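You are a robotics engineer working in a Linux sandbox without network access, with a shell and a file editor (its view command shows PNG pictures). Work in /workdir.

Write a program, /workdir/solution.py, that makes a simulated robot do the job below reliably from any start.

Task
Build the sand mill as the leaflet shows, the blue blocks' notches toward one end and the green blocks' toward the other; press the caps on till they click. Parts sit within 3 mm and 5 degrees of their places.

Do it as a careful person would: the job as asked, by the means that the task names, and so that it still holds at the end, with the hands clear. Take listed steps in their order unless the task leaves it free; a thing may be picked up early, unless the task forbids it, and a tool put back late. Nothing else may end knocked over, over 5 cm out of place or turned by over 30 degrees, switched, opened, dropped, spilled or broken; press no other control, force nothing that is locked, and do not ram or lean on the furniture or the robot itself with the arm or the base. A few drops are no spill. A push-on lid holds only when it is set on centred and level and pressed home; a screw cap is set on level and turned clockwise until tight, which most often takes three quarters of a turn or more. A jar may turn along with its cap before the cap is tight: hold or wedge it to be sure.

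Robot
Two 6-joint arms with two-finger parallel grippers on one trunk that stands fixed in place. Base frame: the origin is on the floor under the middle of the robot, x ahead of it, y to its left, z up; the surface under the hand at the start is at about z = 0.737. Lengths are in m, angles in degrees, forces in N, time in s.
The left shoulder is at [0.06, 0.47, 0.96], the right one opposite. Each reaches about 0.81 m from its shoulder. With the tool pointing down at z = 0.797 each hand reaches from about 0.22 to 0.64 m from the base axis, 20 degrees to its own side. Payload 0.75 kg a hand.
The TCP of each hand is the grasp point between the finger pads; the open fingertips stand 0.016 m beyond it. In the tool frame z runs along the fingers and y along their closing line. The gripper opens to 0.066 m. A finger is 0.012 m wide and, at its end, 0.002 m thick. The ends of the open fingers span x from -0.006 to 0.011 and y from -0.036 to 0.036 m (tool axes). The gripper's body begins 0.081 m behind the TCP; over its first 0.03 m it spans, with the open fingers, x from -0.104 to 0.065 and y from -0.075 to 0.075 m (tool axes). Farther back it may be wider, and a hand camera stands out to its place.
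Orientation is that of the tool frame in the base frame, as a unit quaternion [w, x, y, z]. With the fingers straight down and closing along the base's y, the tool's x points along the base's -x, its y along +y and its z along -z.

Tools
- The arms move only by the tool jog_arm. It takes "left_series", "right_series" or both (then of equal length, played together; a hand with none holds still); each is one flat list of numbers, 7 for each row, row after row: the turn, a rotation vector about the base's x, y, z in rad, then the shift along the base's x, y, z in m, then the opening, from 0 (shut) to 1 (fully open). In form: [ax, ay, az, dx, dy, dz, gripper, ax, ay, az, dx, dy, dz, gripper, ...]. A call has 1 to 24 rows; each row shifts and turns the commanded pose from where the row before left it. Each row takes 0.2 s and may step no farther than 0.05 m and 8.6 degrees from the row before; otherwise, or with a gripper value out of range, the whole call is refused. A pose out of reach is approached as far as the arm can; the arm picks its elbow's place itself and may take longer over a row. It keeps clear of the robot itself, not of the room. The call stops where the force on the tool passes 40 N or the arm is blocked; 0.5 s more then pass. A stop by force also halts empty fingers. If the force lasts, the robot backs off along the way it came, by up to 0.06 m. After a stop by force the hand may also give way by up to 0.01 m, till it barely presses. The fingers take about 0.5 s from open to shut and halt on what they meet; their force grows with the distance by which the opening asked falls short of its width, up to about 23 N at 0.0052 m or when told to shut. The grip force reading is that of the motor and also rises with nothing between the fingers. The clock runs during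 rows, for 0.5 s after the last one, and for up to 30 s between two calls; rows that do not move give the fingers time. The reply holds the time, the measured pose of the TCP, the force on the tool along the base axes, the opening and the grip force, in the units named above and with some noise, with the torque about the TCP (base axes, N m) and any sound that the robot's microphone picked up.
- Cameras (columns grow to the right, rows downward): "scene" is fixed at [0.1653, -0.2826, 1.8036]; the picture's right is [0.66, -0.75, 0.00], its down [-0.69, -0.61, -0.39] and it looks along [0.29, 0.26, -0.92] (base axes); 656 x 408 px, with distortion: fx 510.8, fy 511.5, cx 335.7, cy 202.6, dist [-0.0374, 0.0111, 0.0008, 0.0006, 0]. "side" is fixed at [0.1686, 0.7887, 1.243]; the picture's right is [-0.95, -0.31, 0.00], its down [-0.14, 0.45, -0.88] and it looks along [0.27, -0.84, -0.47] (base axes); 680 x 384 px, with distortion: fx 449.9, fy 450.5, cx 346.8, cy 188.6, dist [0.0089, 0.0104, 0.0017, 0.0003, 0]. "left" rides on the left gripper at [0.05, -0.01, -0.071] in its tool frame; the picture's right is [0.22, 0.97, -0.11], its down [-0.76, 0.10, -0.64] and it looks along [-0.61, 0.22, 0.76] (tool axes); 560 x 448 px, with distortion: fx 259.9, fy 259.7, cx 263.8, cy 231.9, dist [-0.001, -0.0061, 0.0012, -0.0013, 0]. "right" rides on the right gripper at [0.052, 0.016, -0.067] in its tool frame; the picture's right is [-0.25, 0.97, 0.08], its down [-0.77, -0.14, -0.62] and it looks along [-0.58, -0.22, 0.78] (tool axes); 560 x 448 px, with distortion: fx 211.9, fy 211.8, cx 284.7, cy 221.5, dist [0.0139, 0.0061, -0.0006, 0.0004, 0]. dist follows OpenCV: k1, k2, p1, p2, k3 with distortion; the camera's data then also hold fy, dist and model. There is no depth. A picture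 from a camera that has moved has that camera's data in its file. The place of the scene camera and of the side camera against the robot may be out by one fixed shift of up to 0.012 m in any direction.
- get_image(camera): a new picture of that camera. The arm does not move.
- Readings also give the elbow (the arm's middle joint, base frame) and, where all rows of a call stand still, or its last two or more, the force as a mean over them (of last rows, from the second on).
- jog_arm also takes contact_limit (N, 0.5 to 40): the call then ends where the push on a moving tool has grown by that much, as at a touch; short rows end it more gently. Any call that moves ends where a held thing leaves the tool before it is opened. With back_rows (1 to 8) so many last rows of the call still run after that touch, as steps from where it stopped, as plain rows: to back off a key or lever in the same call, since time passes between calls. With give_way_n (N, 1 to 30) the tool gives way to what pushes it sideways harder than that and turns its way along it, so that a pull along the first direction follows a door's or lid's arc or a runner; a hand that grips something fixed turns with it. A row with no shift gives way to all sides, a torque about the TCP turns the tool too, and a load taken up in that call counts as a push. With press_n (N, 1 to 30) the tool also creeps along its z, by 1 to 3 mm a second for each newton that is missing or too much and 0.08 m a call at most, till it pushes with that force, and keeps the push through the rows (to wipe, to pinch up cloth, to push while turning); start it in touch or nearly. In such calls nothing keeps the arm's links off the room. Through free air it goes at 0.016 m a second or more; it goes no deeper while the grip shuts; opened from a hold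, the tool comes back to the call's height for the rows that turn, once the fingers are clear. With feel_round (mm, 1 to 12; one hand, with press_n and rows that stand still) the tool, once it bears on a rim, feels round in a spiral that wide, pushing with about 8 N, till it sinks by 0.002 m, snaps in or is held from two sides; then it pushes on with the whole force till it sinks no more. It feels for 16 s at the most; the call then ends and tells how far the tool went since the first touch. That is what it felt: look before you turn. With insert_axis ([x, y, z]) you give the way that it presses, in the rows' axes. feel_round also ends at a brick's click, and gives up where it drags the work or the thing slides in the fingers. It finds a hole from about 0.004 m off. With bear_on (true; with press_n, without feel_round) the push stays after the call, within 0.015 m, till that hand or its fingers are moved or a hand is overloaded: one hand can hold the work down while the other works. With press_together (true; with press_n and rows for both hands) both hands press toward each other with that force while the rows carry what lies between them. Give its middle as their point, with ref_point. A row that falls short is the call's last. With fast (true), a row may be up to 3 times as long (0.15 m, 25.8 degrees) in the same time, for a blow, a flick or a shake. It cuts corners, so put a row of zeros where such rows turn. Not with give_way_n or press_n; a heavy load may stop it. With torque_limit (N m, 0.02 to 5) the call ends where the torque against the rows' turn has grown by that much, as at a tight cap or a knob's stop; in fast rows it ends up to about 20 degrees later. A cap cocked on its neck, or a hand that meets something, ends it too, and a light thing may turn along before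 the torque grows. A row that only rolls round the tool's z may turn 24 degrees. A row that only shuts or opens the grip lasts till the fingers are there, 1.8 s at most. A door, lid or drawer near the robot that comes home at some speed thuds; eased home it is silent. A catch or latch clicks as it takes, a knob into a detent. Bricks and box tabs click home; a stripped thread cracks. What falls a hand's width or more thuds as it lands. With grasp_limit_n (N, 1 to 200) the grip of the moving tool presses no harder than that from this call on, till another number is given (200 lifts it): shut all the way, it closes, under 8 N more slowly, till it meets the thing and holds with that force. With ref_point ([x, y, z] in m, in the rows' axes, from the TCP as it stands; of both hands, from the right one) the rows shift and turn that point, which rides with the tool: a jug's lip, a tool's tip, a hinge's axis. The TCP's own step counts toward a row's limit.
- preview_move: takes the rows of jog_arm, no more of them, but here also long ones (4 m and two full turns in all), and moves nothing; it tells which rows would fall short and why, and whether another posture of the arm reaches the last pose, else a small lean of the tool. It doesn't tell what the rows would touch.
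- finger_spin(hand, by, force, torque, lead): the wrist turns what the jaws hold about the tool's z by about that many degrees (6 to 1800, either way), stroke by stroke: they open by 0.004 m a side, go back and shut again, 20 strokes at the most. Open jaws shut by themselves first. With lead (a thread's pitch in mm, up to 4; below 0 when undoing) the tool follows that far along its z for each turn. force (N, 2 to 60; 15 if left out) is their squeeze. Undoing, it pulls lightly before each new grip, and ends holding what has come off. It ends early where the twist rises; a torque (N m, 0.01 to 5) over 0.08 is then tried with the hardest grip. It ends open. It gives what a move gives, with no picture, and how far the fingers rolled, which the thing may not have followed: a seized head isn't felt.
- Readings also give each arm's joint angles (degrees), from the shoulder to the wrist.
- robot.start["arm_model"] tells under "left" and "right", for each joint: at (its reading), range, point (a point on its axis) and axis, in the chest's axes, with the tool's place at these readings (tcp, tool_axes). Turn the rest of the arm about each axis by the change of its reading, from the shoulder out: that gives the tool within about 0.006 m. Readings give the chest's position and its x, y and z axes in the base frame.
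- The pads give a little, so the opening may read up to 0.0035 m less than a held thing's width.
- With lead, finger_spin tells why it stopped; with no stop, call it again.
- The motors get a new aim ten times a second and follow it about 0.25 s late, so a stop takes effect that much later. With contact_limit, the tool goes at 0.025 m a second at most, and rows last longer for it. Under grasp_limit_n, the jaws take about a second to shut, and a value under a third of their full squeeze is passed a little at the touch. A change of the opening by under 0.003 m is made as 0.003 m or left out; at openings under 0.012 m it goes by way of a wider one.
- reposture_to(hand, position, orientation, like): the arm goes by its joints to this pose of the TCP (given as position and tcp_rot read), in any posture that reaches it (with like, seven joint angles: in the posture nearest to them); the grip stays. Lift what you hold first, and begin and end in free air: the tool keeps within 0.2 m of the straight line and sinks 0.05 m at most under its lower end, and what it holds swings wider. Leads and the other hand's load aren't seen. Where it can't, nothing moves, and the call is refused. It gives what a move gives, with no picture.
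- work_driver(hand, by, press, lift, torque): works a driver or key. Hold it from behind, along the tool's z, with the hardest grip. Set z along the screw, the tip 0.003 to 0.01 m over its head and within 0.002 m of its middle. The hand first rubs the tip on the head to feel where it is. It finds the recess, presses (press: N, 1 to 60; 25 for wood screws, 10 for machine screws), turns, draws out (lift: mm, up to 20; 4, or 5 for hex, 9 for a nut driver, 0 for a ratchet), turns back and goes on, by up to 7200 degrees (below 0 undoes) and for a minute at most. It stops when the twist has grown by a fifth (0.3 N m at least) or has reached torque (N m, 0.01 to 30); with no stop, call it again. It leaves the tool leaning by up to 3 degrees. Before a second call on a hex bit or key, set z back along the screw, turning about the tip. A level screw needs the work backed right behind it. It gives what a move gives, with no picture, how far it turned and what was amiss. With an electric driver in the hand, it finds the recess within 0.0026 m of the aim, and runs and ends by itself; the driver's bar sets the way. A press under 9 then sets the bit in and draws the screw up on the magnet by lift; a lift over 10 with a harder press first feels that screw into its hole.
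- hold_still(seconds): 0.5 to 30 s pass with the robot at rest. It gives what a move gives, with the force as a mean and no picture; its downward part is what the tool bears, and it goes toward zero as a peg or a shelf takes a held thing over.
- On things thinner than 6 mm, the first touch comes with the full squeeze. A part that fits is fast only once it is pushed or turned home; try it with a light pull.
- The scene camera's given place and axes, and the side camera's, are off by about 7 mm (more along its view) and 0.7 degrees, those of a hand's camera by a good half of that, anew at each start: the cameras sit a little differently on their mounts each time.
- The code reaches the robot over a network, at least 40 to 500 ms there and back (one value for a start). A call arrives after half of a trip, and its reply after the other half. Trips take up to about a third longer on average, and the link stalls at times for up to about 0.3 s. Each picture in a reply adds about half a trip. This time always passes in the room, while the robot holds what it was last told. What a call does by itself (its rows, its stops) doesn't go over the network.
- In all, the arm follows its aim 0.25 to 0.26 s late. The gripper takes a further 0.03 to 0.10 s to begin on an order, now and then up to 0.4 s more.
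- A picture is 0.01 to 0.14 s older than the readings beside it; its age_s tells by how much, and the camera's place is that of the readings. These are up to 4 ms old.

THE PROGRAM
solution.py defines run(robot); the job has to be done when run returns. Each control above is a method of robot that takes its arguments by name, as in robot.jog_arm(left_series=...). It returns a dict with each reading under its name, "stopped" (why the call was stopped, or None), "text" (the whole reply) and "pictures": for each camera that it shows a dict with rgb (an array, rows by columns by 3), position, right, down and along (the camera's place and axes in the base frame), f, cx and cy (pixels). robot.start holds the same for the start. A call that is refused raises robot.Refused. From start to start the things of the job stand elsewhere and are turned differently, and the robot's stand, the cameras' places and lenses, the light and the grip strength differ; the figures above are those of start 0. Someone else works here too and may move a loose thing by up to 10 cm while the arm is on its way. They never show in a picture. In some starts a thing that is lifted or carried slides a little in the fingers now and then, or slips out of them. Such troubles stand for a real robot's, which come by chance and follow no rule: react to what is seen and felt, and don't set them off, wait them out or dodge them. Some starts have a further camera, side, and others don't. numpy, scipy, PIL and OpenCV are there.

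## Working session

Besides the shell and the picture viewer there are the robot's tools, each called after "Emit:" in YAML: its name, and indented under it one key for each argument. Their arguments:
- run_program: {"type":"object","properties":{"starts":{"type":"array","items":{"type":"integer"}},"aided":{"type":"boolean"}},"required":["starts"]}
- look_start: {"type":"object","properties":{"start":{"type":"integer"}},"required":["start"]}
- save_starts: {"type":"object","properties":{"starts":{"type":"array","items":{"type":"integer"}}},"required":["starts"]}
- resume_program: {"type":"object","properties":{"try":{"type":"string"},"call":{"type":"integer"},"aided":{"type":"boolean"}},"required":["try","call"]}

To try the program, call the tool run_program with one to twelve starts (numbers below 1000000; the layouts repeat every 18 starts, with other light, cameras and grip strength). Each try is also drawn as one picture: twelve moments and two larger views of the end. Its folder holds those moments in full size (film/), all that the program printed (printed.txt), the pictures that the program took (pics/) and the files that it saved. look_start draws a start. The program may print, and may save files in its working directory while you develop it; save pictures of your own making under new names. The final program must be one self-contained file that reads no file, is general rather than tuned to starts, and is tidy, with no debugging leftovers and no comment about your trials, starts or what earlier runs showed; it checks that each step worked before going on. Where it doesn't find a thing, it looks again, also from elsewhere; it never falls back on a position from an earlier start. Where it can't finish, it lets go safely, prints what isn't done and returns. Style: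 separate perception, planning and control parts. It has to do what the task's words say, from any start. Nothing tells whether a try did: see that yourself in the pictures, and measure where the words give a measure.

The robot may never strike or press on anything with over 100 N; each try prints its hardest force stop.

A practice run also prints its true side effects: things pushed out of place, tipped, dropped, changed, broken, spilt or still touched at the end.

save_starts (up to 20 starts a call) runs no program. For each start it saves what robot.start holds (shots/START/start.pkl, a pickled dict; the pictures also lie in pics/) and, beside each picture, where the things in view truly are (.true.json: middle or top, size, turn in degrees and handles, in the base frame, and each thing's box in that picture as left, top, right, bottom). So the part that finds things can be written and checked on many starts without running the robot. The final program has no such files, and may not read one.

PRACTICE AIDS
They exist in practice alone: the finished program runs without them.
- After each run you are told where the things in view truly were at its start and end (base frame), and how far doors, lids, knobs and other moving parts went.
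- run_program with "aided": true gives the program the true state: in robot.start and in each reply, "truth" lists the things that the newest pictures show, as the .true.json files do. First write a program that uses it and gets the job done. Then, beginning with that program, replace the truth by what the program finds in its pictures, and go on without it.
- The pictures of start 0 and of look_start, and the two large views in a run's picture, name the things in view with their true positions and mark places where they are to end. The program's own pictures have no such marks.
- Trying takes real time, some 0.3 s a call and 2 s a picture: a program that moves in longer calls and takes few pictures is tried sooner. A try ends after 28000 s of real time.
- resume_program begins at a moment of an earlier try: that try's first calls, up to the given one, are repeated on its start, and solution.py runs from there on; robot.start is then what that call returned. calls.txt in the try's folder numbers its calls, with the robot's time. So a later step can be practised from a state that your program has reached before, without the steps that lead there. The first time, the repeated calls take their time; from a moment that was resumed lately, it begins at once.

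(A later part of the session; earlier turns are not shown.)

```bash
cd /workdir && cat src/45_world* && cat dev/t_hue.py
```

```text
# =====================================================================================
# Perception: what is known of the scene, and how pictures bring it up to date
# =====================================================================================

WIDE = (20, 10, 5, 3, 2)    # reaches for a fit to something that may have shifted
PAIL_RADIUS = 0.52          # at its rim, as a share of its height


def find_pail(views, level):
    """The middle of the pail's rim; infinitely far if there is none. Its wall mirrors the table, but the rim glints."""
    cell, best, clearest = 3 * MM, np.array([np.inf, 0.0, level]), 0.16
    spots = np.moveaxis(np.mgrid[0.15:1.05:cell, -0.85:0.7:cell], 0, -1)
    glints = [cv2.morphologyEx(tint(view.image)[..., 2], cv2.MORPH_TOPHAT, np.ones((7, 7))).clip(0.15, 0.6) - 0.15
              for view in views]
    for height in np.arange(124, 160, 3) * MM:
        plane = np.dstack([spots, np.full(spots.shape[:2], level + height)])
        off = abs(np.hypot(*np.mgrid[-32:33, -32:33]) - PAIL_RADIUS * height / cell)
        ring = (off < 1) / np.sum(off < 1) - (off < 4) / np.sum(off < 4)
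        scores = cv2.filter2D(sum(view.sample(glint, plane) for view, glint in zip(views, glints)), -1, ring)
        if scores.max() > clearest:
            best, clearest = plane.reshape(-1, 3)[scores.argmax()], scores.max()
    return best


class TableMap:
    """Where the table is free. What was never seen to be table is taken for a steep hill."""

    CELL = 10 * MM
    CORNER = np.array([0.0, -1.0])
    CELLS = (110, 200)
    PLATFORM_FRONT, PLATFORM_TOP = 0.185, 0.84    # of the robot's own stand

    def __init__(self, level, views):
        self.level = level
        self.seen = np.zeros(self.CELLS, bool)
        self.rim = find_pail(views, level)

    def update(self, views, parts):
        ground = np.dstack([np.moveaxis(np.indices(self.CELLS), 0, -1) * self.CELL + self.CORNER,
                            np.full(self.CELLS, self.level)])
        needed = ground[..., 0] < max(0.6, *(part.middle[0] for part in parts)) + 0.1
        for view in views:
            self.seen |= needed & (view.sample(view.bare_table(), ground) > 0)
        for part in parts:
            self.seen |= part.distance(ground) < 25 * MM
        free = ndimage.binary_opening(ndimage.binary_closing(self.seen, iterations=2), iterations=2)
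        patches = ndimage.label(free)[0]
        free = patches == np.bincount(patches[free], minlength=2)[1:].argmax() + 1
        far_things = ndimage.binary_opening(~free & (ground[..., 0] > 0.5), iterations=3)
        free &= ~np.logical_or.accumulate(far_things, 0)
        self.inland = np.minimum(ndimage.distance_transform_edt(free) * self.CELL, self._from_pail(ground))
        beyond = ndimage.distance_transform_edt(~free) * self.CELL
        tallest = np.interp(ground[..., 0], (0.40, 0.55), (40 * MM, 280 * MM))
        self.heights = np.where(abs(ground[..., 1]) > 0.62, 8 * beyond, np.minimum(2.5 * beyond, tallest))

    def _at(self, grid, points):
        cells = ((points[..., :2] - self.CORNER) / self.CELL + 0.5).astype(int)
        return grid.take(np.ravel_multi_index(np.moveaxis(cells, -1, 0), self.CELLS, mode="clip"))

    def _from_pail(self, points):
        x, y, z = np.moveaxis(points - self.rim, -1, 0)
        return np.maximum(np.sqrt(x * x + y * y) - PAIL_RADIUS * (self.rim[2] - self.level), z) - 15 * MM

    def distance(self, points):
        heights = self._at(self.heights, points)
        platform = np.maximum(points[..., 0] - self.PLATFORM_FRONT, points[..., 2] - self.PLATFORM_TOP)
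        ground = (points[..., 2] - self.level - heights) * np.where(heights > 0, 0.5, 1.0)
        return np.minimum(np.minimum(ground, platform), self._from_pail(points))

    def rough_distance(self, points):
        return np.zeros(points.shape[:-1])

    def from_edge(self, points):
        return self._at(self.inland, points)


class World:
    """The parts, the table and the arms, as far as they are known."""

    SEARCH_AREA = np.array([(0.14, -0.80), (0.84, 0.66)])
    SEARCH_CELL = 6 * MM

    def __init__(self, start):
        self.arms = [Arm(name, start) for name in HANDS]
        self.size = Numbers(1.0)
        self.level = Numbers(TABLE_LEVEL)
        self.parts = []
        self.last_seen = {}    # for each kind, where one of it went missing
        self.table = None
        self.tints = {name: [] for name in start["pictures"]}
        self.fixed_cameras = {name: None for name in start["pictures"] if name not in HANDS}

    @property
    def base(self):
        return self.of_kind(BASE)[0]

    @property
    def scale(self):
        return self.size.values[0]

    def of_kind(self, kind):
        return [part for part in self.parts if part.kind is kind]

    def seated(self, seat):
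        return next((part for part in self.parts if part.seat is seat), None)

    def open_seats(self):
        return [seat for seat in LEAFLET if not (self.seated(seat) and self.seated(seat).fast)]

    def next_seat(self):
        return next(iter(self.open_seats()), None)

    def note_if_seated(self, part):
        seat = self.next_seat()
        frame, corners = self.seat_frame(seat), part.place(part.shape.corners)
        height = (part.middle - part.at(frame).middle).clip(-2.5 * MM, 2.5 * MM) * UP
        if seat.kind is part.kind and part.at(frame).distance(corners - height).max() < 3 * MM:
            part.seat, part.frame = seat, frame

    def loose(self):
        """The things that are neither of the mill nor in a hand."""
        return [part for part in self.parts
                if part.seat is None and part.kind is not BASE and all(arm.load is not part for arm in self.arms)]

    def missing(self):
        return [kind for kind in KINDS if len(self.of_kind(kind)) < kind.count]

    def lose(self, part):
        """Have a part looked for again. The base is kept meanwhile, since the seats go by it."""
        self.last_seen[part.kind] = part.frame
        if part.kind is not BASE and part in self.parts:
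            self.parts.remove(part)

    def seat_frame(self, seat):
        return self.base.frame @ seat.pose(self.scale)

    def work_space(self, frame=None):
        """The room around the mill in which nothing is put down."""
        return Body(WORK_SPACE, self.base.frame if frame is None else frame, self.size)

    def other(self, arm):
        return self.arms[arm is self.arms[0]]

    def nearer_arm(self, *parts):
        return self.arms[int(np.mean([part.middle[1] for part in parts]) < -0.1)]

    def carry_loads(self):
        """Let what is held follow its hand, and what is seated the base."""
        for arm in self.arms:
            if arm.load:
                arm.load.frame = arm.tool() @ arm.hold
        for part in self.parts:
            if part.seat:
                part.frame = self.seat_frame(part.seat)

    def view(self, camera, picture):
        """A picture as a view from the best known pose of its camera."""
        view = View(picture, self.tints[camera][:9])
        self.tints[camera].append(view.table_tint)
        if self.fixed_cameras.get(camera) is not None:
            view.frame = self.fixed_cameras[camera]
        for arm in self.arms:
            if arm.name == camera:
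                view.arm, view.angles, view.frame = arm, arm.angles, arm.tool() @ arm.mount
                view.clear = 1 - view.covered(arm.bodies()[:2], 5)
            else:
                view.robot += arm.bodies()
        return view

    def standing(self, kind, stance, yaws, spots):
        """Poses of a part that stands at these spots of the table."""
        rest = kind.stances[stance]
        spots = np.asarray(spots)[..., :2]
        height = np.full(spots.shape[:-1] + (1,), self.level.values[0] + rest[2, 3] * self.scale)
        return pose(turn(2, yaws) @ rest[:3, :3], np.concatenate([spots, height], -1))

    def stance_of(self, part):
        rests = np.array([self.standing(part.kind, stance, 0.0, (0, 0)) for stance in range(len(part.kind.stances))])
        return int(norm(rests[:, 2] - part.frame[2]).argmin())

    def stands(self, part, turns, shifts):
        """The belief that a part rests near where it is now thought to."""
        if part.stance is None:
            return near_pose(part, part.frame, spreads(turns, shifts))
        yaw, spot = heading(part.frame @ inverse(part.kind.stances[part.stance])), part.frame[:3, 3]
        spread = spreads(np.array([0.1, 0.1, turns]), np.array([shifts, shifts, 0.3]))
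        return Belief([part, self.level, self.size],
                      lambda: twist_between(part.frame, self.standing(part.kind, part.stance, yaw, spot)) / spread)

    def floors(self, kind):
        """The heights over the table at which a part may have come to rest. A cap is small enough to lie on the mill."""
        tops = [PLATE_TOP] + [BRIDGE_TOP for part in self.of_kind(BRIDGE) if part.seat]
        return [0.0] + [top * MM * self.scale for top in tops if kind is CAP]

    def guesses(self, kind, stance, views, count=5, floor=0.0):
        """The poses in which a part would best fill a space of its colour that has bare table around it."""
        if kind in WHEELS and stance == 0:
            for rest, x in itertools.product(self.of_kind(WHEEL_REST), REST_SLOTS):
                yield self.standing(kind, 0, heading(rest.frame), rest.place(np.array([[x * MM, 0, 0]]))[0])
        cell, (low, high) = self.SEARCH_CELL, self.SEARCH_AREA
        skin = carry(kind.stances[stance], kind.coat) * self.scale
        ring = ring_around(carry(kind.stances[stance], kind.shape.corners) * self.scale, 15 * MM)
        yaws = kind.yaws(stance, 10)
        cells = np.append(((high - low) / cell).astype(int), round(skin[:, 2].max() / cell) + 1)
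        places = np.moveaxis(np.indices(cells, np.float32), 0, -1) * cell + np.append(low, self.level.values + floor)
        votes, voters, bare = np.zeros(cells, np.float32), 0.5, np.zeros(cells[:2], np.float32)
        for view in views:
            unclaimed = 1 - view.covered([part for part in self.parts if look_alike(part.kind.paint, kind.paint)], 2)
            vote = view.sample((view.paint_map(kind.paint) - 0.6 * view.paint_map(TABLE) + 1) * unclaimed, places)
            votes, voters = votes + vote - (vote > 0), voters + (vote > 0)
            bare = np.maximum(bare, view.sample(view.bare_table(), places[:, :, 0]))
        for part in self.parts:
            bare[part.distance(places[:, :, 0]) < 25 * MM] = 1
        votes = votes / voters * (not floor or self.base.distance(places[:, :, :1] - floor * UP) < cell)
        spots = np.argwhere(ndimage.maximum_filter(votes.max(2), 5) > 0.2)

        def means(grid, points):
            padded = np.pad(grid, ((30, 30), (30, 30), (0, 0)))
            strides = np.array(padded.strides) // padded.itemsize
            offsets = np.round(carry(pose(turn(2, yaws)), points) / cell).astype(int) @ strides
            return np.array([padded.take(((spots + 30) @ strides[:2])[:, None] + turned).mean(1) for turned in offsets])

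        around = np.maximum(bare[..., None], 0.6 * (1 - votes[..., :1].clip(0)))
        filled = means(votes, skin).clip(0)
        scores = filled * means(around, ring) ** 2
        for _ in range(count):
            if scores.max(initial=0) < 0.03:
                return
            near = norm(spots - spots[scores.max(0).argmax()]) * cell < 0.4 * np.ptp(skin[:, :2], axis=0).max() + cell
            local, scores[:, near] = scores * filled ** 2 * near, 0
            for _ in yaws[:8 if kind is CAP else 3]:
                turned, spot = np.unravel_index(local.argmax(), local.shape)
                yield shifted(self.standing(kind, stance, yaws[turned], low + spots[spot] * cell), floor * UP)
                local[abs(wrap(yaws - yaws[turned], yaws[-1] + 10 * DEG)) < 25 * DEG] = 0

    def candidates(self, kind, views, guesses=None, doubt=(0.3, 1.5)):
        """Unknown parts of a kind that the views show near some stances and poses, with their outlines; the best first."""
        found = []
        for stance, frame in guesses or ((0, frame) for frame in self.guesses(kind, 0, views)):
            part = Part(kind, frame, self.size, stance)
            if any(norm(part.middle - other.middle) > 80 * MM and outlines[0].match() > 0.75 for other, outlines in found):
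                continue
            seeing = [copy.copy(view) for view in self.seeing(part, views, 0.1 if guesses else 0.25)[:4]]
            beliefs = [self.stands(part, 15, 15)] + [near_pose(view, view.frame, spreads(*doubt)) for view in seeing]
            spans = [view.focal[0] * norm(kind.shape.high - kind.shape.low) / norm(part.middle - view.frame[:3, 3])
                     for view in seeing]
            reaches = np.geomspace(np.clip(max(spans, default=0) / 8, 10, 30), 2, 6)
            outlines = fit([(view, part) for view in seeing], self.parts, beliefs, reaches)
            if kind is CAP and stance is None and part.middle[2] < self.level.values[0] + 17 * MM:
                continue    # on the table, a cap has nothing to lean on
            if any(outline.match() > 0.55 and painted(outline.view, part, self.parts) > 0.6 for outline in outlines):
                found.append((part, outlines))
        return sorted(found, key=lambda each: 0.04 * (each[0].stance is None) - support(each[1]))

    def seeing(self, part, views, share=0.25):
        """The views that show a part's colour where it is, those that show most of it first."""
        places = part.place(part.kind.coat)
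        shares = [view.sample(view.paint_map(part.kind.paint), places).mean() for view in views]
        areas = [(view.focal[0] / norm(part.middle - view.frame[:3, 3])) ** 2 for view in views]
        return [views[k] for k in np.argsort(np.multiply(shares, areas))[::-1] if shares[k] > share]

    def discover(self, kind, views, guesses=None, most=4):
        """Add the parts of a kind that are still missing, as far as the views show them."""
        for _ in range(min(most, kind.count - len(self.of_kind(kind)))):
            found = [part for part, _ in self.candidates(kind, views, guesses)
                     if sum(np.mean(other.distance(part.place(kind.coat)) < 0) for other in self.parts) < 0.15]
            if not found:
                return
            part = found[0]
            part.frame = shifted(part.frame, max(self.level.values[0] - part.place(part.shape.corners)[:, 2].min(), 0.0) * UP)
            if kind in BLOCKS and notch_evidence(part, views, self.parts) < 0:
                part.frame = part.frame @ pose(turn(2, np.pi))
                part.stance = part.stance and self.stance_of(part)
            self.parts.append(part)
            self.note_if_seated(part)

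    def likely_spots(self, kind, views):
        """The middles of the likeliest places of a missing part."""
        spots, stances = [], range(1 if kind is CAP else len(kind.stances))
        for count, floor, stance in itertools.product((1, 2), self.floors(kind), stances):
            for frame in self.guesses(kind, stance, views, count, floor):
                middle = Body(kind.shape, frame, self.size).middle
                if all(norm(middle - spot) > 50 * MM for spot in spots):
                    spots.append(middle)
        return spots[:3]

    def rediscover(self, kind, views, hints):
        """Like discover, for parts that may lie in any stance, on other things, or near some hinted poses."""
        if kind is BASE:
            return self.rediscover_mill(views)
        guesses, known = [], len(self.parts)
        for floor, stance in itertools.product(self.floors(kind), range(len(kind.stances))):
            frames = list(self.guesses(kind, stance, views, 2, floor))
            guesses += [(stance, frame) for frame in frames if not floor]
            hints = hints + frames
        self.discover(kind, views, guesses + [(None, frame) for frame in hints], 1)
        return len(self.parts) > known

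    def rediscover_mill(self, views):
        base, parts = self.base, self.parts
        solids = [Solid(carry(part.seat.pose(1.0), solid.corners) / MM, solid.paint)
                  for part in parts if part.seat for solid in part.shape.solids]
        self.parts = [part for part in parts if part is not base and not part.seat]
        mill = Kind("mill", Shape(BASE.shape.solids + solids), WOOD, 1, spins(2, 1), [])
        found = self.candidates(mill, views, [(0, frame) for frame in [base.frame, *self.guesses(mill, 0, views)]])
        self.parts = parts
        if found:
            base.frame = nearest(found[0][0].frame @ BASE.symmetries, base.frame)
            self.carry_loads()
        return bool(found)

    def audit(self, views):
        """Count those things as lost in whose place a view shows bare table."""
        for view in views:
            bare = view.bare_table()
            for part in self.loose() + [self.base]:
                seen = view.sample(bare, in_sight(view, part, self.parts))
                if seen.sum() > 0.4 * len(seen) + 15:
                    self.lose(part)

    def track(self, views, parts, reaches=(8, 4, 2), doubt=(2, 4), focus=None):
        """Fit these parts and the hands to fresh views. Returns how well each view of a part bears it out."""
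        hands = {arm: Posed(arm.tool()) for arm in self.arms if arm.load in parts or any(view.arm is arm for view in views)}
        beliefs = [near_pose(hand, twisted(hand.frame, -0.3 * arm.slack), spreads(0.35, 1.2)) for arm, hand in hands.items()]
        beliefs += [near_pose(view, view.arm.mount, spreads(0.02, 0.1), hands[view.arm]) if view.arm
                    else near_pose(view, view.frame, spreads(0.05, 0.5)) for view in views]
        holders = {arm.load: arm for arm in hands}
        for part in parts:
            if part in holders:
                loose = spreads(0.3 if part.kind is CAP else np.array([1.5, 5, 1.5]), np.array([5, 1.5, 5]))
                beliefs.append(near_pose(part, holders[part].hold, loose, hands[holders[part]]))
            elif part.seat:
                beliefs.append(near_pose(part, part.seat.pose(self.scale), spreads(0.5, 0.6), self.base))
            else:
                beliefs.append(self.stands(part, *doubt))
        pairs = [(view, part) for part in parts for view in self.seeing(part, views, 0.01)]
        outlines = fit(pairs, self.parts, beliefs, reaches, focus)
        for arm, hand in hands.items():
            arm.slack = twist_between(twisted(arm.tool(), -arm.slack), hand.frame)
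            if arm.load in parts:
                arm.hold = inverse(hand.frame) @ arm.load.frame
        matches = {part: [outline.match() for outline in outlines if outline.body is part and len(outline.points) > 8] or [0.0]
                   for part in parts}
        self.carry_loads()
        return matches

    def refit(self, views, part, guesses):
        """Fit a part from one guessed pose after the other, and keep the best. False if the views bear out none."""
        def assume(frame, slacks):
            part.frame = frame
            for arm, slack in zip(self.arms, slacks):
                arm.slack = slack
                if arm.load is part:
                    arm.hold = inverse(arm.tool()) @ frame

        before, results = (part.frame, [arm.slack for arm in self.arms]), []
        for guess in guesses:
            assume(guess, before[1])
            matches = self.track(views, [part], WIDE)[part]
            results.append((matches, (part.frame, [arm.slack for arm in self.arms])))
            if min(matches) > 0.55:
                break
        matches, found = max(results, key=lambda result: np.mean(result[0]) + 0.1 * (result is results[0]))
        assume(*(found if borne_out(part, matches) else before))
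        return borne_out(part, matches)

    def find_hold(self, arm, views):
        """Fit the part in a hand, which may have slid down or swung about the pinch."""
        self.carry_loads()
        swings = (0,) if arm.load.kind in WHEELS + (CAP,) else (0, -15, 15, -30, 30, -45, 45, -60, 60, -80, 80)
        drops = (0,) if arm.load.kind is CAP else (0, 8, 16)
        return self.refit(views, arm.load, [
            shifted(arm.tool() @ pose(turn(1, swing * DEG), PINCH) @ shifted(arm.hold, -PINCH), -drop * MM * UP)
            for swing in swings for drop in drops[:3 if abs(swing) < 40 else 1]])

    def calibration_beliefs(self, views):
        beliefs = [near_values(self.size, 1.0, 0.06), near_values(self.level, TABLE_LEVEL, 10 * MM)]
        beliefs += [near_values(arm.errors, 0.0, arm.ERROR_SPREADS) for arm in self.arms]
        return beliefs + [on_arm(view) if view.arm else near_pose(view, view.frame, spreads(1, 8)) for view in views]

    def register(self, views):
        """Find the base in each view by itself, and from that a first calibration of arms and cameras."""
        sights = {view: found[0] for view in views if (found := self.candidates(BASE, [view], doubt=(4, 15)))}
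        if not all(any(view.arm is arm for view in sights) for arm in self.arms):
            return False
        poses = np.array([part.frame for part, _ in sights.values()])
        apart = norm(poses[:, None, :3, 3] - poses[:, :3, 3]) + 0.2 * abs(wrap(heading(poses)[:, None] - heading(poses), np.pi))
        base = Part(BASE, poses[apart.clip(0, 0.1).sum(1).argmin()], self.size)
        beliefs = self.calibration_beliefs(views) + [self.stands(base, 10, 40)]
        sightings = [sighted(base, view, inverse(outline.view.frame) @ nearest(part.frame @ BASE.symmetries, base.frame))
                     for view, (part, (outline,)) in sights.items()
                     if norm(part.middle - base.middle) < 0.1 and abs(wrap(heading(part.frame) - heading(base.frame), np.pi)) < 15 * DEG]
        while sightings:
            fit([], [], beliefs + sightings, (1, 1))
            worst = max(sightings, key=lambda sighting: norm(sighting.misses()))
            if norm(worst.misses()) < 5:
                break
            sightings.remove(worst)
        self.parts = [base]
        return True

    def calibrate(self, views):
        """Fit the arms' errors, the cameras, the table's level, the kit's size and all parts together."""
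        for view in (view for view in views if not view.arm and len(self.parts) > 1):
            fit([(view, part) for part in self.parts], self.parts, [near_pose(view, view.frame, spreads(1, 8))], (12, 8, 4, 2))
        pairs = [(view, part) for part in self.parts for view in self.seeing(part, views)]
        for reaches in ((5, 3), (2, 2)):
            beliefs = self.calibration_beliefs(views) + [self.stands(part, 10, 20) for part in self.parts]
            pairs = [(outline.view, outline.body) for outline in fit(pairs, self.parts, beliefs, reaches)
                     if outline.match() > 0.4]


def support(outlines):
    """The share of some outlines' borders that the pictures bear out; low also if there are few."""
    confirmed = np.concatenate([outline.confirmed() for outline in outlines])
    return confirmed.sum() / (len(confirmed) + 80)


def borne_out(part, matches):
    """Whether some view shows a part well enough where it is thought to be. Wheels and caps show few clear edges."""
    return max(matches) > (0.3 if part.kind in WHEELS + (CAP,) else 0.47)


def ring_around(points, margin, count=32):
    """Evenly spaced points on the ground around these points."""
    bearings = spins(2, 48)[np.arange(49) % 48, :3, 0]
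    hull = points[(bearings @ points.T).argmax(1)] * (1, 1, 0) + margin * bearings
    marks = np.append(0, np.cumsum(norm(np.diff(hull, axis=0))))
    return np.column_stack([np.interp(np.arange(count) * marks[-1] / count, marks, axis) for axis in hull.T])


def nearest(frames, frame):
    return frames[norm(twist_between(frames, frame)[:, :3]).argmin()]


def on_arm(view):
    """The belief that a hand's camera was where its arm's readings and errors put it."""
    arm = view.arm
    return Belief([view, arm.errors],
                  lambda: twist_between(view.frame, arm.tool(view.angles) @ arm.mount) / spreads(0.2, 0.7))


def sighted(part, view, relative):
    """The belief that a view saw a part at this pose of its own frame, at the part's present size."""
    turned, offset = relative[:3, :3], relative[:3, 3] / part.scale
    spread = spreads(0.5, 1.5) * (1 if view.arm else 3)
    return Belief([part, view, part.size],
                  lambda: twist_between(part.frame, view.frame @ pose(turned, offset * part.scale)) / spread)


def in_sight(view, part, bodies):
    """Those points of a part's coat that a view should show."""
    places = part.place(part.kind.coat)
    places = places[view.shows(view.project(places))]
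    eye = view.frame[:3, 3]
    _, owner, paint, _ = trace([part] + [body for body in bodies + view.robot if body is not part], eye, unit(places - eye))
    return places[(owner == 0) & (paint == part.kind.paint)]


def painted(view, part, bodies):
    """The share of a part's visible surface that has the part's colour in a view."""
    seen = view.sample(view.paint_map(part.kind.paint), in_sight(view, part, bodies))
    return seen.sum() / (len(seen) + 2)


def notch_evidence(block, views, bodies):
    """Above 0 if the views show the notch where the block's pose has it, below 0 if at the other end."""
    marks = itertools.product((1, -1), (-12, 12, -3, 0, 3), (-5, 0, 5))
    spots = block.place(np.array([(sign * (NOTCH_X + x) * MM, y * MM, block.shape.high[2]) for sign, x, y in marks]))
    evidence = 0.0
    for view in views:
        eye, pixels = view.frame[:3, 3], view.project(spots)
        hidden = trace([body for body in bodies + view.robot if body is not block], eye, unit(spots - eye))[0] < norm(spots - eye)
        if view.shows(pixels).all() and not hidden.any() and unit(eye - spots[0]) @ block.frame[:3, 2] > 0.25:
            light = tint(view.colours(pixels[None]))[..., 2].reshape(2, 5, 3)
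            dents = abs(light[:, 2:] - light[:, :2].mean(1, keepdims=True)).mean((1, 2))
            evidence += (dents[0] - dents[1]) * min(1.0, norm(pixels[0] - pixels[3]) / 20)
    return evidence


def calibrate_mount(arm, shots):
    """Find where a hand's camera truly sits, from pictures of its fingers at several openings."""
    camera = Posed(arm.mount)
    pairs, beliefs = [], [near_pose(camera, arm.mount, spreads(0.25, 4))]
    for picture, opening in shots:
        view = View(picture)
        view.frame = arm.mount
        view.robot = arm.hand(pose(), opening)[:2]
        pairs += [(view, finger) for finger in view.robot]
        beliefs.append(near_pose(view, pose(), spreads(0.01, 0.02), camera))
    outlines = fit(pairs, [], beliefs, (30, 15, 8, 4, 3))
    match = np.mean([outline.match() for outline in outlines])
    if match > 0.5:
        arm.mount = arm.lens.frame = camera.frame
        arm.lens.clear = 1 - arm.lens.covered(arm.hand(pose(), FULL_OPENING)[:2], 5)
    return match > 0.5
exec(open('/workdir/dev/load.py').read())
def survey_views(R):
    n0=R.snaps[0]['n']; W,_,q=R.world(n0); W.tints={k:[] for k in W.tints}; V=[]
    for i,(name,kw,o) in enumerate(R.log[:n0-2]):
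        if name=='get_image':
            c=kw['camera']
            if c not in HANDS or W.arms[HANDS.index(c)].opening>0.06: V.append(W.view(c,pic(o['pictures'][c]))); V[-1].name=c
        elif isinstance(o,dict):
            for a in W.arms: a.read(o)
    return W,V
if __name__=='__main__':
  D={}
  for d in sorted(sum((glob.glob('/workdir/runs/%03d_*'%int(r)) for r in sys.argv[1].split(',')),[])):
    if not os.path.exists(d+'/snaps.pkl'): continue
    W,V=survey_views(Run(d)); rows=[]
    for v in V:
        px=np.mgrid[4:v.size[0]:3,4:v.size[1]:3].reshape(2,-1).T; px=px[v.shows(px)&(v.covered(W.parts,0)[px[:,1],px[:,0]]>0)]
        if len(px)<5: continue
        _,o,pa,nm=trace(W.parts+v.robot,v.frame[:3,3],v.rays(px))
        t=tint(v.image[px[:,1],px[:,0]])-np.append(0.85*(v.table_tint-TABLE_TINT)[:2],v.table_tint[2])
        rows.append(np.column_stack([t,pa,nm[:,2],np.full(len(t),['left','right','scene','side'].index(v.name))]))
    A=np.vstack(rows); D[d]=A.astype(np.float16); out=[]
    for p in (BLUE,GREEN,PURPLE,RED,YELLOW,ORANGE,WHITE,WOOD,BROWN):
        m=np.median(A[(A[:,3]==p)&(A[:,5]<2),:2],0); out.append('%4d %.2f'%(wrap(np.degrees(np.arctan2(m[1],m[0]))-PAINTS[p,0],360),norm(m)))
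    print(d[-3:],'|'.join(out),flush=True)
  pickle.dump(D,open('/workdir/out/hue%s.pkl'%sys.argv[1],'wb'))
```

```bash
cd /workdir && cat src/70_crew* && cat dev/load.py dev/hooks.py && grep -n "View(" src/* && grep -n "^BLUE\|BLUE, GREEN" src/*; ls out/hue*; grep "TRANSFER\|SETBACK\|found\|DROP" runs/031_start157/log.txt | cut -c1-200 | tail -50
```

```text
# =====================================================================================
# Control: getting about and looking around
# =====================================================================================

LOOKOUTS = np.array([
    # a hand camera's x and y, those of what it looks at, its roll; y counts toward the arm's own side
    (0.27, 0.20, 0.50, 0.02, -35), (0.36, 0.22, 0.42, 0.00, 0), (0.45, 0.26, 0.36, 0.04, 35),
    (0.38, 0.41, 0.34, -0.02, -120), (0.33, 0.44, 0.38, 0.22, 0), (0.25, 0.53, 0.38, 0.57, 80),
    (0.23, 0.53, 0.58, 0.42, 90)])


class Crew:
    """Both arms and all cameras."""

    def __init__(self, robot):
        self.robot, self.world = robot, World(robot.start)
        self.drives = {arm: Drive(robot, arm) for arm in self.world.arms}

    def look(self, *cameras):
        self.world.carry_loads()
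        return [self.world.view(name, self.robot.get_image(camera=name)["pictures"][name]) for name in cameras]

    def go(self, arm, posture):
        arm.slack = np.zeros(6)
        self.world.carry_loads()
        path = plan_path(self.world, arm, posture)
        if path is None:
            raise Setback(f"no free path for the {arm.name} arm")
        self.drives[arm].follow(path, (28 if arm.load else 40) * MM, learn=0.2)

    def park(self, *arms):
        for arm in arms:
            if abs(arm.angles - arm.park).max() > 3 * DEG:
                self.go(arm, arm.park)

    def glide(self, arm, tool, step=15 * MM):
        """Take the tool straight to a pose."""
        twist = twist_between(arm.tool(), tool)
        path = arm.solve(slide(arm.tool(), tool, int(1.05 * norm(twist[3:]) / step) + 2)[1:])
        if not np.isfinite(path).all():
            raise Setback(f"the {arm.name} arm can't go straight there")
        self.drives[arm].follow(path, step, learn=0.2)

    def tour(self, arm, height=1.1):
        """Go from lookout to lookout, high over the table, halting at each."""
        for x, y, ahead, aside, roll in LOOKOUTS * (1, arm.side, 1, arm.side, arm.side):
            posture = arm.solve(arm.aim_camera(np.array([x, y, height]), np.array([ahead, aside, 0.76]), roll * DEG))
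            if np.isfinite(posture).all():
                path = plan_path(self.world, arm, posture) if self.world.table else [posture]
                if path:
                    self.drives[arm].follow(path, learn=0.2)
                    yield self.look(arm.name)[0]

    def check_mount(self, arm):
        shots = []
        for share in (1 / 3, 2 / 3, 1):
            self.drives[arm].grip(share * FULL_OPENING)
            shots.append((self.robot.get_image(camera=arm.name)["pictures"][arm.name], arm.opening))
        return calibrate_mount(arm, shots)

    def survey(self):
        """Calibrate the arms and the cameras, and find the parts."""
        world = self.world
        for arm, drive in self.drives.items():
            drive.follow([arm.angles - (0, 8 * DEG, 0, 0, 0, 0), arm.park])
        views = self.look(*world.fixed_cameras)
        for height in (1.1, 1.07, 1.14):
            for arm, drive in self.drives.items():
                tour, mounted = [], False
                for view in self.tour(arm, height):
                    tour.append(view)
                    mounted = mounted or (len(tour) > 4 and self.check_mount(arm))
                drive.follow([arm.park])
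                for view in tour:
                    view.frame, view.clear = arm.tool(view.angles) @ arm.mount, arm.lens.clear
                views += tour
            if world.register(views):
                world.calibrate(views)
                for kind in KINDS:
                    world.discover(kind, views)
                world.calibrate(views)
                world.fixed_cameras = {name: view.frame for name, view in zip(world.fixed_cameras, views)}
                world.table = TableMap(world.level.values[0], views)
                world.table.update(views, world.parts)
                world.last_seen = dict.fromkeys(world.missing())
                return
        raise Setback("the mill's base wasn't found")

    def observe(self, cameras, part, landmarks=(), **options):
        """Bring the pose of a part up to date, and that of the mill if some of its parts are given as landmarks."""
        world, views = self.world, self.look(*cameras)
        matches = world.track(views, [part, *landmarks], **options)
        for arm in world.arms:
            if arm.load is part and not borne_out(part, matches[part]) and world.find_hold(arm, views):
                matches = world.track(views, [part, *landmarks], **options)
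        if landmarks and not any(borne_out(each, matches[each]) for each in landmarks):
            world.lose(world.base)
            raise Setback("the mill isn't where it was")
        if not borne_out(part, matches[part]):
            raise Setback(f"the {part.kind.name} isn't where it was")
        return views

    def inspect(self, spot, radius, distance, count):
        """So many views of the surroundings of a spot, from different sides."""
        world, views = self.world, []
        points = spot + radius * spins(2, 8)[:, :3, 0]
        for arm in sorted(world.arms, key=lambda arm: norm(arm.shoulder[:3, 3] - spot)):
            while len(views) < count:
                posture = plan_viewpoint(world, arm, spot, points, world.parts + world.other(arm).bodies(), 58, distance,
                                         [view.frame[:3, 3] for view in views], [Body(ROOM, pose(None, spot), Numbers(radius / ROOM.high[0]))])
                if posture is None or plan_path(world, arm, posture) is None:
                    break
                self.go(arm, posture)
                views += self.look(arm.name)
            self.park(arm)
        return views

    def find(self, kind):
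        """Look for a missing part: where it was last, where its colour shows, and all over the table."""
        world = self.world
        hints = [frame for frame in [world.last_seen.pop(kind, None)] if frame is not None]
        radius = norm(kind.shape.high - kind.shape.low) / 3
        self.park(*world.arms)
        views = self.look(*world.fixed_cameras)
        for frame in hints:
            views += self.inspect(frame[:3, 3], 60 * MM, 0.26, 1)
        if kind is world.next_seat().kind:
            hints.append(world.seat_frame(world.next_seat()))
        for height in (1.1, 1.06, 1.14):
            for spot in world.likely_spots(kind, views) + [frame[:3, 3] for frame in hints]:
                near = self.inspect(spot, radius, 0.14 + 1.5 * radius, 2)
                if world.rediscover(kind, views + near, hints):
                    world.table.update(views + near, world.parts)
                    return True
            views = self.look(*world.fixed_cameras)
            for arm in world.arms:
                views += self.tour(arm, height)
                self.park(arm)
        return False

    def refresh(self):
        """See whether things are still where they were, and look for those that aren't."""
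        world = self.world
        views = self.look(*world.fixed_cameras)
        world.audit(views)
        if not world.refit(views, world.base, [world.base.frame]):
            world.lose(world.base)
        needed = world.next_seat().kind
        if needed in world.missing() and all(part.seat and part.fast for part in world.of_kind(needed)):
            world.last_seen.setdefault(needed)
        for kind in KINDS:
            while kind in world.last_seen:
                if self.find(kind) and kind in world.missing():
                    world.last_seen[kind] = None
        for arm in world.arms:
            arm.slack = np.zeros(6)
import sys,os,json,pickle,glob,time
for f in sorted(glob.glob('/workdir/src/*.py'))+['/workdir/dev/common.py']: exec(compile(open(f).read(),f,'exec'))
np.set_printoptions(precision=2,suppress=True,linewidth=170); U=np.r_[[1/DEG]*3,[1000]*3]
KN={'mill base':BASE,'blue side block':BLUE_BLOCK,'green side block':GREEN_BLOCK,'post cap':CAP,'mill bridge':BRIDGE,'sand hopper':HOPPER,'red paddle wheel':RED_WHEEL,'yellow paddle wheel':YELLOW_WHEEL,'wheel rest':WHEEL_REST}
def record(d):
    start,log,build=pickle.load(open(d+'/rec.pkl','rb'))
    F=sorted((f for f in glob.glob(d+'/pics/*.png') if '/000_' not in f),key=lambda f:int(os.path.basename(f).split('_')[0])); k=0
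    for name,kw,o in log:
        if name=='get_image': o['pictures'][kw['camera']]['file']=F[k]; k+=1
    return start,log,build
def pic(p): return {**p,'rgb':cv2.imread(p['file'])[:,:,::-1]}
def rundir(s):
    if '/' in str(s): return s
    if '_' in str(s): a,b=s.split('_'); return '/workdir/runs/%03d_start%s'%(int(a),b)
    return sorted(glob.glob(f'/workdir/runs/*_start{s}'))[-1]
class Replay:
    Refused=ValueError
    def __init__(s,d): s.start,s.log,_=record(d); s.n=0
    def __getattr__(s,name):
        def call(**kw):
            if name=='reposture_to' and s.log[s.n][0]!=name: return next((l[2] for l in s.log[:s.n][::-1] if l[0]!='get_image'),s.start)
            n,k,o=s.log[s.n]; s.n+=1; assert n==name and k.get('camera')==kw.get('camera'),(s.n,n,name)
            return {'pictures':{c:pic(p) for c,p in o['pictures'].items()}} if name=='get_image' else o
        return call
class Run:
    def __init__(s,d):
        s.d=rundir(d); s.start,s.log,_=record(s.d); s.snaps,s.table=pickle.load(open(s.d+'/snaps.pkl','rb'))
    def world(s,n,seen=None):
        """state at the last snapshot at or before call n"""
        q=[q for q in s.snaps if q['n']<=n and (seen is None or ('views' in q)==seen)]; q=[x for x in q if x['n']==q[-1]['n']][0 if seen else -1]
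        W=World(s.start); W.size.values=q['size']; W.level.values=q['level']; W.fixed_cameras=q['fixed']; W.table=TableMap.__new__(TableMap); W.table.__dict__={'rim':np.array([np.inf,0,0.7]),**s.table}
        for k,f,st,se in q['parts']:
            p=Part(KINDS[k],f,W.size,st); p.seat=None if se is None else LEAFLET[se]; W.parts.append(p)
        for a,x in zip(W.arms,q['arms']):
            a.errors.values=x['errors']; a.slack,a.mount,a.angles,a.opening,a.hold=[x[k] for k in('slack','mount','angles','opening','hold')]; a.load=None if x['load'] is None else W.parts[x['load']]
            a.lens.frame=a.mount; a.lens.clear=1-a.lens.covered(a.hand(pose(),FULL_OPENING)[:2],5)
        V=[W.view(c,pic(s.log[m-1][2]['pictures'][c])) for c,m in q.get('views',[])]
        return W,V,q
    def img(s,n):
        o=s.log[n-1]; return cv2.imread(o[2]['pictures'][o[1]['camera']]['file'])
def cached(s):
    D=pickle.load(open(f'/workdir/cache/{s}.pkl','rb')); V=[]
    for x in D['views']:
        v=View.__new__(View); v.__dict__.update(x); v.image=v.image.astype(np.float32); v.paint_maps={}; v.robot=[]; V.append(v)
    size=Numbers(D['size'][0]); return D['level'][0],V,[Part(KINDS[k],f,size) for k,f in D['parts']],D['th']


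# ---- development recorder ----
import pickle as _pk, time as _time, traceback as _tb, os as _os
np.set_printoptions(precision=1,suppress=True,linewidth=200); _U=np.r_[[1/DEG]*3,[1000]*3]
ALLTRUTH={}; _LOG=[]; _SNAPS=[]
def log(*a): _LOG.append('%4d %5.0f '%(REC.n,REC.clock)+' '.join(str(x) for x in a))
def _snap(W):
    P=W.parts
    return dict(n=REC.n,size=W.size.values,level=W.level.values,fixed=dict(W.fixed_cameras),
        parts=[(KINDS.index(p.kind),p.frame,p.stance,LEAFLET.index(p.seat) if p.seat else None) for p in P],
        arms=[dict(errors=a.errors.values,slack=a.slack,mount=a.mount,angles=a.angles,opening=a.opening,hold=a.hold,load=P.index(a.load) if a.load in P else None) for a in W.arms])
class _Rec:
    def __init__(s, robot):
        s.r=robot; s.start=robot.start; s.Refused=robot.Refused; s.log=[]; s.n=0; s.clock=0; s.truth={}; s.last=robot.start
    def __getattr__(s, name):
        def call(**kw):
            try: o=getattr(s.r,name)(**kw)
            except s.Refused as e:
                s.log.append((name,kw,str(e))); print('REFUSED',name,e); raise
            s.n+=1; s.clock=o.get('clock',s.clock)
            k=dict(o)
            if 'pictures' in o: k['pictures']={c:{**p,'rgb':None} for c,p in o['pictures'].items()}
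            s.log.append((name,kw,k))
            if name!='get_image':
                s.last=o; s.truth={}
                odd=[l for l in o['text'].split('\n') if l and not l.startswith(('clock','left_','right_','chest','left joints','right joints','hardest','stops so far'))]
                if odd: log('   ##',odd)
            else:
                o['pictures'][kw['camera']]['n']=s.n
                for t in o.get('truth') or []: s.truth[(t['name'],tuple(t['centre']))]=t
                for n in {t['name'] for t in s.truth.values()}: ALLTRUTH[n]=[t for t in s.truth.values() if t['name']==n]
            return o
        return call
_TN={'base':'mill base','blue block':'blue side block','green block':'green side block','cap':'post cap','bridge':'mill bridge','hopper':'sand hopper','red wheel':'red paddle wheel','yellow wheel':'yellow paddle wheel','wheel rest':'wheel rest'}
def _err(p):
    T=ALLTRUTH.get(_TN[p.kind.name])
    if not T: return ''
    t=min(T,key=lambda t:norm(p.middle-t['centre'])); y=wrap(heading(p.frame)/DEG-t['yaw']-180*(p.kind is GREEN_BLOCK),360 if p.kind in BLOCKS else 180)
    return 'e%s'%((p.middle-t['centre'])*1000)+('' if p.kind in (CAP,)+WHEELS else '%.1f'%y)
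def _wrap(cls,name,before=None,after=None):
    f=getattr(cls,name) if cls else globals()[name]
    def g(*a,**k):
        c=before(*a,**k) if before else None
        r=f(*a,**k)
        if after: after(c,r,*a,**k)
        return r
    if cls: setattr(cls,name,g)
    else: globals()[name]=g
def _view_after(c,v,W,camera,picture): v.n=picture.get('n'); v.name=camera
_wrap(World,'view',None,_view_after)
def _track_before(W,views,parts,*a,**k):
    s=_snap(W); _SNAPS.append(dict(s,views=[(v.name,v.n) for v in views],which=[W.parts.index(p) for p in parts],a=a,k=k)); return s
def _track_after(s,r,W,views,parts,*a,**k):
    t=[]
    for p in parts:
        H=[i for i,x in enumerate(W.arms) if x.load is p]
        d=twist_between(s['arms'][H[0]]['hold'],W.arms[H[0]].hold)*_U if H else twist_between(s['parts'][W.parts.index(p)][1],p.frame)*_U
        t.append('%s %s d%s %s'%(p.kind.name[:3],'/'.join('%d'%(100*m) for m in r[p]),d if H or p.seat else d[2:5],_err(p)))
    log('  see',''.join(v.name[0] for v in views),*t,*['slack%s'%(x.slack*_U)[3:] for x in W.arms if x is views[0].arm])
_wrap(World,'track',_track_before,_track_after)
def _h(h,*a,**k):
    t=h.transfer; log('TRANSFER',t.part.kind.name,t.arm.name,'seat' if t.seat else 'table','cost %.1f'%t.cost,'from',t.part.frame[:2,3]*1000,'to',t.goal[:2,3]*1000,'spot',t.grasp.spot*1000,'tilt %d'%(np.arccos(-(t.goal@t.grasp.tool(1))[2,2])/DEG),'lean %d'%(t.grasp.lean/DEG))
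_wrap(Handling,'__init__',None,lambda c,r,h,*a,**k:_h(h))
for _n in ('seize','release','carry_over','align','press','put_down','insert','back_out','set_aside','lay_down','push_home'):
    if hasattr(Handling,_n): _wrap(Handling,_n,lambda h,*a,_n=_n,**k:(log(' '+_n),_SNAPS.append(dict(_snap(h.world),step=_n))))
def _glide_after(c,r,crew,arm,tool,*a,**k): log('  glide z%.0f miss'%(tool[2,3]*1000),twist_between(arm.tool(),tool)*_U,'F',np.array(REC.last[arm.name+'_force']))
_wrap(Crew,'glide',None,_glide_after)
_wrap(Drive,'settle',lambda *a,**k:REC.n,lambda c,r,d,target,point,*a,**k:log('  settle',REC.n-c,miss_at(d.arm.tool(),target,point)*_U))
_wrap(Drive,'bear_down',None,lambda c,r,d,an,pt,f:log('  bear %.0f moved'%f[-1],twist_between(d.arm.tool(an),d.arm.tool())*_U,'F',np.array(REC.last[d.arm.name+'_force'])))
_wrap(Drive,'grip',None,lambda c,r,d,o,**k:log('  grip %.1f -> %.1f'%(o*1000,d.arm.opening*1000)))
_wrap(Crew,'__init__',None,lambda c,r,crew,*a:globals().update(CREW=crew))
def _find_before(crew,kind): log('FIND',kind.name); _SNAPS.append(dict(_snap(crew.world),step='find'))
_wrap(Crew,'find',_find_before,lambda c,r,crew,kind:log(' found',r,*([crew.world.parts[-1].stance,'seated' if crew.world.parts[-1].seat else '',crew.world.parts[-1].middle*1000,_err(crew.world.parts[-1])] if r else []),'TRUE',[(t['centre'],t['yaw'],t['tilt']) for t in ALLTRUTH.get(_TN[kind.name],[])]))
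_wrap(World,'rediscover',lambda W,kind,views,hints:_SNAPS.append(dict(_snap(W),step='rediscover',kind=KINDS.index(kind),hints=list(hints),old=[(v.name,v.n,v.frame,[b.frame for b in v.robot]) for v in views])))
_wrap(Crew,'survey',None,lambda c,r,crew:log('survey',len(crew.world.parts),'scale %.3f'%crew.world.scale,list(crew.world.fixed_cameras)))
def _setback(s,*a): Exception.__init__(s,*a); log('!!SETBACK',*a)
Setback.__init__=_setback
_run=run
def run(robot):
    global REC
    REC=_Rec(robot)
    try: _run(REC)
    except Exception: print(_tb.format_exc()[-200:]); log(_tb.format_exc())
    finally:
        T=CREW.world.table
        with open('rec.pkl','wb') as f: _pk.dump((dict(robot.start),REC.log,BUILD),f)
        with open('snaps.pkl','wb') as f: _pk.dump((_SNAPS+[dict(_snap(CREW.world),step='end')],T and T.__dict__),f)
        with open('log.txt','w') as f: f.write(__import__('re').sub(r'\[ +','[',__import__('re').sub(r'(?<=[\d.])  +',' ','\n'.join(_LOG)))+'\n')
        print('cpu',round(_time.process_time()),'pics',sum(l[0]=='get_image' for l in REC.log),'calls',REC.n,'setbacks',sum('!!SET' in l for l in _LOG))
src/30_views.py:7:class View(Posed):
src/40_kinematics.py:68:        self.lens = View(start["pictures"][name])
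src/45_world.py:160:        view = View(picture, self.tints[camera][:9])
src/45_world.py:488:        view = View(picture)
src/20_shapes.py:7:BLUE, GREEN, PURPLE, RED, YELLOW, ORANGE, WHITE, WOOD, BROWN, BLACK, HOLE, TABLE, OTHER = range(13)
src/22_kinds.py:124:BLUE_BLOCK = Kind("blue block", block_shape(BLUE_HEIGHT, BLUE), BLUE, 2, spins(2, 1),
src/22_kinds.py:152:BLUE_TOP = PLATE_TOP + BLUE_HEIGHT
out/hue21,22,23.pkl
out/hue25,30,31.pkl
 102 208 found True 2 [305.2 69.5 741.8] e[4.2 -2.5 0.8]-1.0 TRUE [([0.301, 0.072, 0.741], -79.0, 90), ([0.64, 0.042, 0.769], -87.0, 0)]
 102 208 TRANSFER green block left table cost 23.2 from [342.8 76.1] to [330. 220.] spot [41.5 -4.5 76.5] tilt 0 lean 0
 127 257 TRANSFER base right table cost 1.6 from [475.5 -72.3] to [370. -75.] spot [-46. -36. 45.] tilt 45 lean 0
 144 288 TRANSFER base right table cost 2.2 from [460.7 -79.5] to [370. -50.] spot [-46. -36. 45.] tilt 45 lean 0
 158 306 TRANSFER base right table cost 1.8 from [452.2 -80.3] to [345. -25.] spot [-46. -36. 45.] tilt 45 lean 0
 172 325 TRANSFER base right table cost 2.6 from [442.2 -76.4] to [370. -50.] spot [-46. -36. 45.] tilt 45 lean 0
 188 347 TRANSFER base right table cost 2.7 from [436.2 -77.6] to [370. -50.] spot [-46. -36. 45.] tilt 45 lean 0
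 204 368 TRANSFER base right table cost 2.5 from [432.8 -78.8] to [345. -25.] spot [-46. -36. 45.] tilt 45 lean 0
 220 389 TRANSFER blue block left table cost 13.0 from [455. 161.8] to [370. 100.] spot [0. 0. 36.] tilt 0 lean 0
 231 416 !!SETBACK left arm: the part slipped out of the fingers
 253 454 found True 0 [448.8 165.5 757.4] e[5.8 -4.5 0.4]-0.2 TRUE [([0.531, 0.208, 0.757], -110.0, 0), ([0.443, 0.17, 0.757], -99.0, 0)]
 253 454 TRANSFER blue block left table cost 13.0 from [448.8 165.5] to [370. 100.] spot [0. 0. 36.] tilt 15 lean 0
 263 484 === DROP blue block from height 45
 264 485 !!SETBACK dropped
 285 523 found True 2 [470.1 139.6 741.8] e[5.1 -4.4 0.8]-0.7 TRUE [([0.531, 0.208, 0.757], -110.0, 0), ([0.465, 0.144, 0.741], -80.0, 90)]
 285 523 TRANSFER blue block left table cost 15.7 from [536.8 202.3] to [330. 100.] spot [0. 0. 36.] tilt 0 lean 0
 304 566 TRANSFER blue block right seat cost 8.8 from [330.6 100.1] to [439. -108.5] spot [-32. 0. 44.] tilt 40 lean 0
 345 627 TRANSFER blue block left table cost 17.0 from [445.1 135.5] to [410. 460.] spot [0. -1.5 26. ] tilt 0 lean 0
 367 672 TRANSFER blue block left table cost 30.6 from [410.4 460.2] to [330. 100.] spot [41.5 -2. 49.5] tilt 45 lean 0
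 391 711 TRANSFER blue block left table cost 11.9 from [328.3 97.6] to [370. 100.] spot [32. 0. 36.] tilt 0 lean 0
 409 741 TRANSFER blue block right seat cost 5.1 from [369.9 99.6] to [413.5 -42.4] spot [-32. 0. 44.] tilt 47 lean 0
 451 805 TRANSFER red wheel right seat cost 3.7 from [334. -283.6] to [439.8 -70. ] spot [0. 0. 31.] tilt 9 lean 0
 464 832 === DROP red wheel from height 115
 465 833 !!SETBACK dropped
 486 871 found True 0 [334. -285.4 782.8] e[1. -4.4 0.8] TRUE [([0.333, -0.281, 0.782], 98.0, 11)]
 486 871 TRANSFER red wheel right seat cost 3.7 from [334. -285.4] to [439.8 -70. ] spot [0. 0. 31.] tilt 11 lean 0
 540 948 TRANSFER green block left seat cost 16.8 from [328.9 220.2] to [437.9 -108.4] spot [41.5 -2. 75.5] tilt 44 lean 0
 580 1012 TRANSFER green block left table cost 20.3 from [644.6 35.7] to [330. 60.] spot [48. 0. 62.] tilt 40 lean -29
 602 1056 TRANSFER green block right seat cost 1.2 from [328.4 59. ] to [412.6 -42.9] spot [0. 0. 62.] tilt 14 lean 0
 641 1111 TRANSFER yellow wheel right seat cost 1.6 from [345.4 -377. ] to [410.5 -81.9] spot [0. 0. 21.] tilt 2 lean 0
 653 1136 === DROP yellow wheel from height 118
 654 1138 !!SETBACK dropped
 675 1174 found True None  [812.3 384.9 791.3] e[7912.3 -557.1 770.3] TRUE [([-7.1, 0.942, 0.021], -21.0, 71)]
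 675 1174 !!SETBACK no way to fit the yellow wheel
 692 1236 found True None  [822.7 377.5 783.6] e[7922.7 -564.5 762.6] TRUE [([-7.1, 0.942, 0.021], -21.0, 71)]
 692 1236 !!SETBACK no way to fit the yellow wheel
 709 1298 found True None  [835.7 367.2 780.3] e[7935.7 -574.8 759.3] TRUE [([-7.1, 0.942, 0.021], -21.0, 71)]
 709 1298 !!SETBACK no way to fit the yellow wheel
 726 1360 found True None  [844.6 363.6 772.5] e[7944.6 -578.4 751.5] TRUE [([-7.1, 0.942, 0.021], -21.0, 71)]
 726 1360 !!SETBACK no way to fit the yellow wheel
 743 1423 found True None  [854.4 360.1 767.7] e[7954.4 -581.9 746.7] TRUE [([-7.1, 0.942, 0.021], -21.0, 71)]
 743 1423 !!SETBACK no way to fit the yellow wheel
 760 1486 found True None  [855.2 359.8 769. ] e[7955.2 -582.2 748. ] TRUE [([-7.1, 0.942, 0.021], -21.0, 71)]
 760 1486 !!SETBACK no way to fit the yellow wheel
 777 1550 found True None  [855.2 359.4 768.9] e[7955.2 -582.6 747.9] TRUE [([-7.1, 0.942, 0.021], -21.0, 71)]
 777 1550 !!SETBACK no way to fit the yellow wheel
 794 1614 found True None  [854.1 359.7 769.9] e[7954.1 -582.3 748.9] TRUE [([-7.1, 0.942, 0.021], -21.0, 71)]
 794 1614 !!SETBACK no way to fit the yellow wheel
 811 1677 found True None  [855.3 359.7 770.1] e[7955.3 -582.3 749.1] TRUE [([-7.1, 0.942, 0.021], -21.0, 71)]
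 811 1677 !!SETBACK no way to fit the yellow wheel
```

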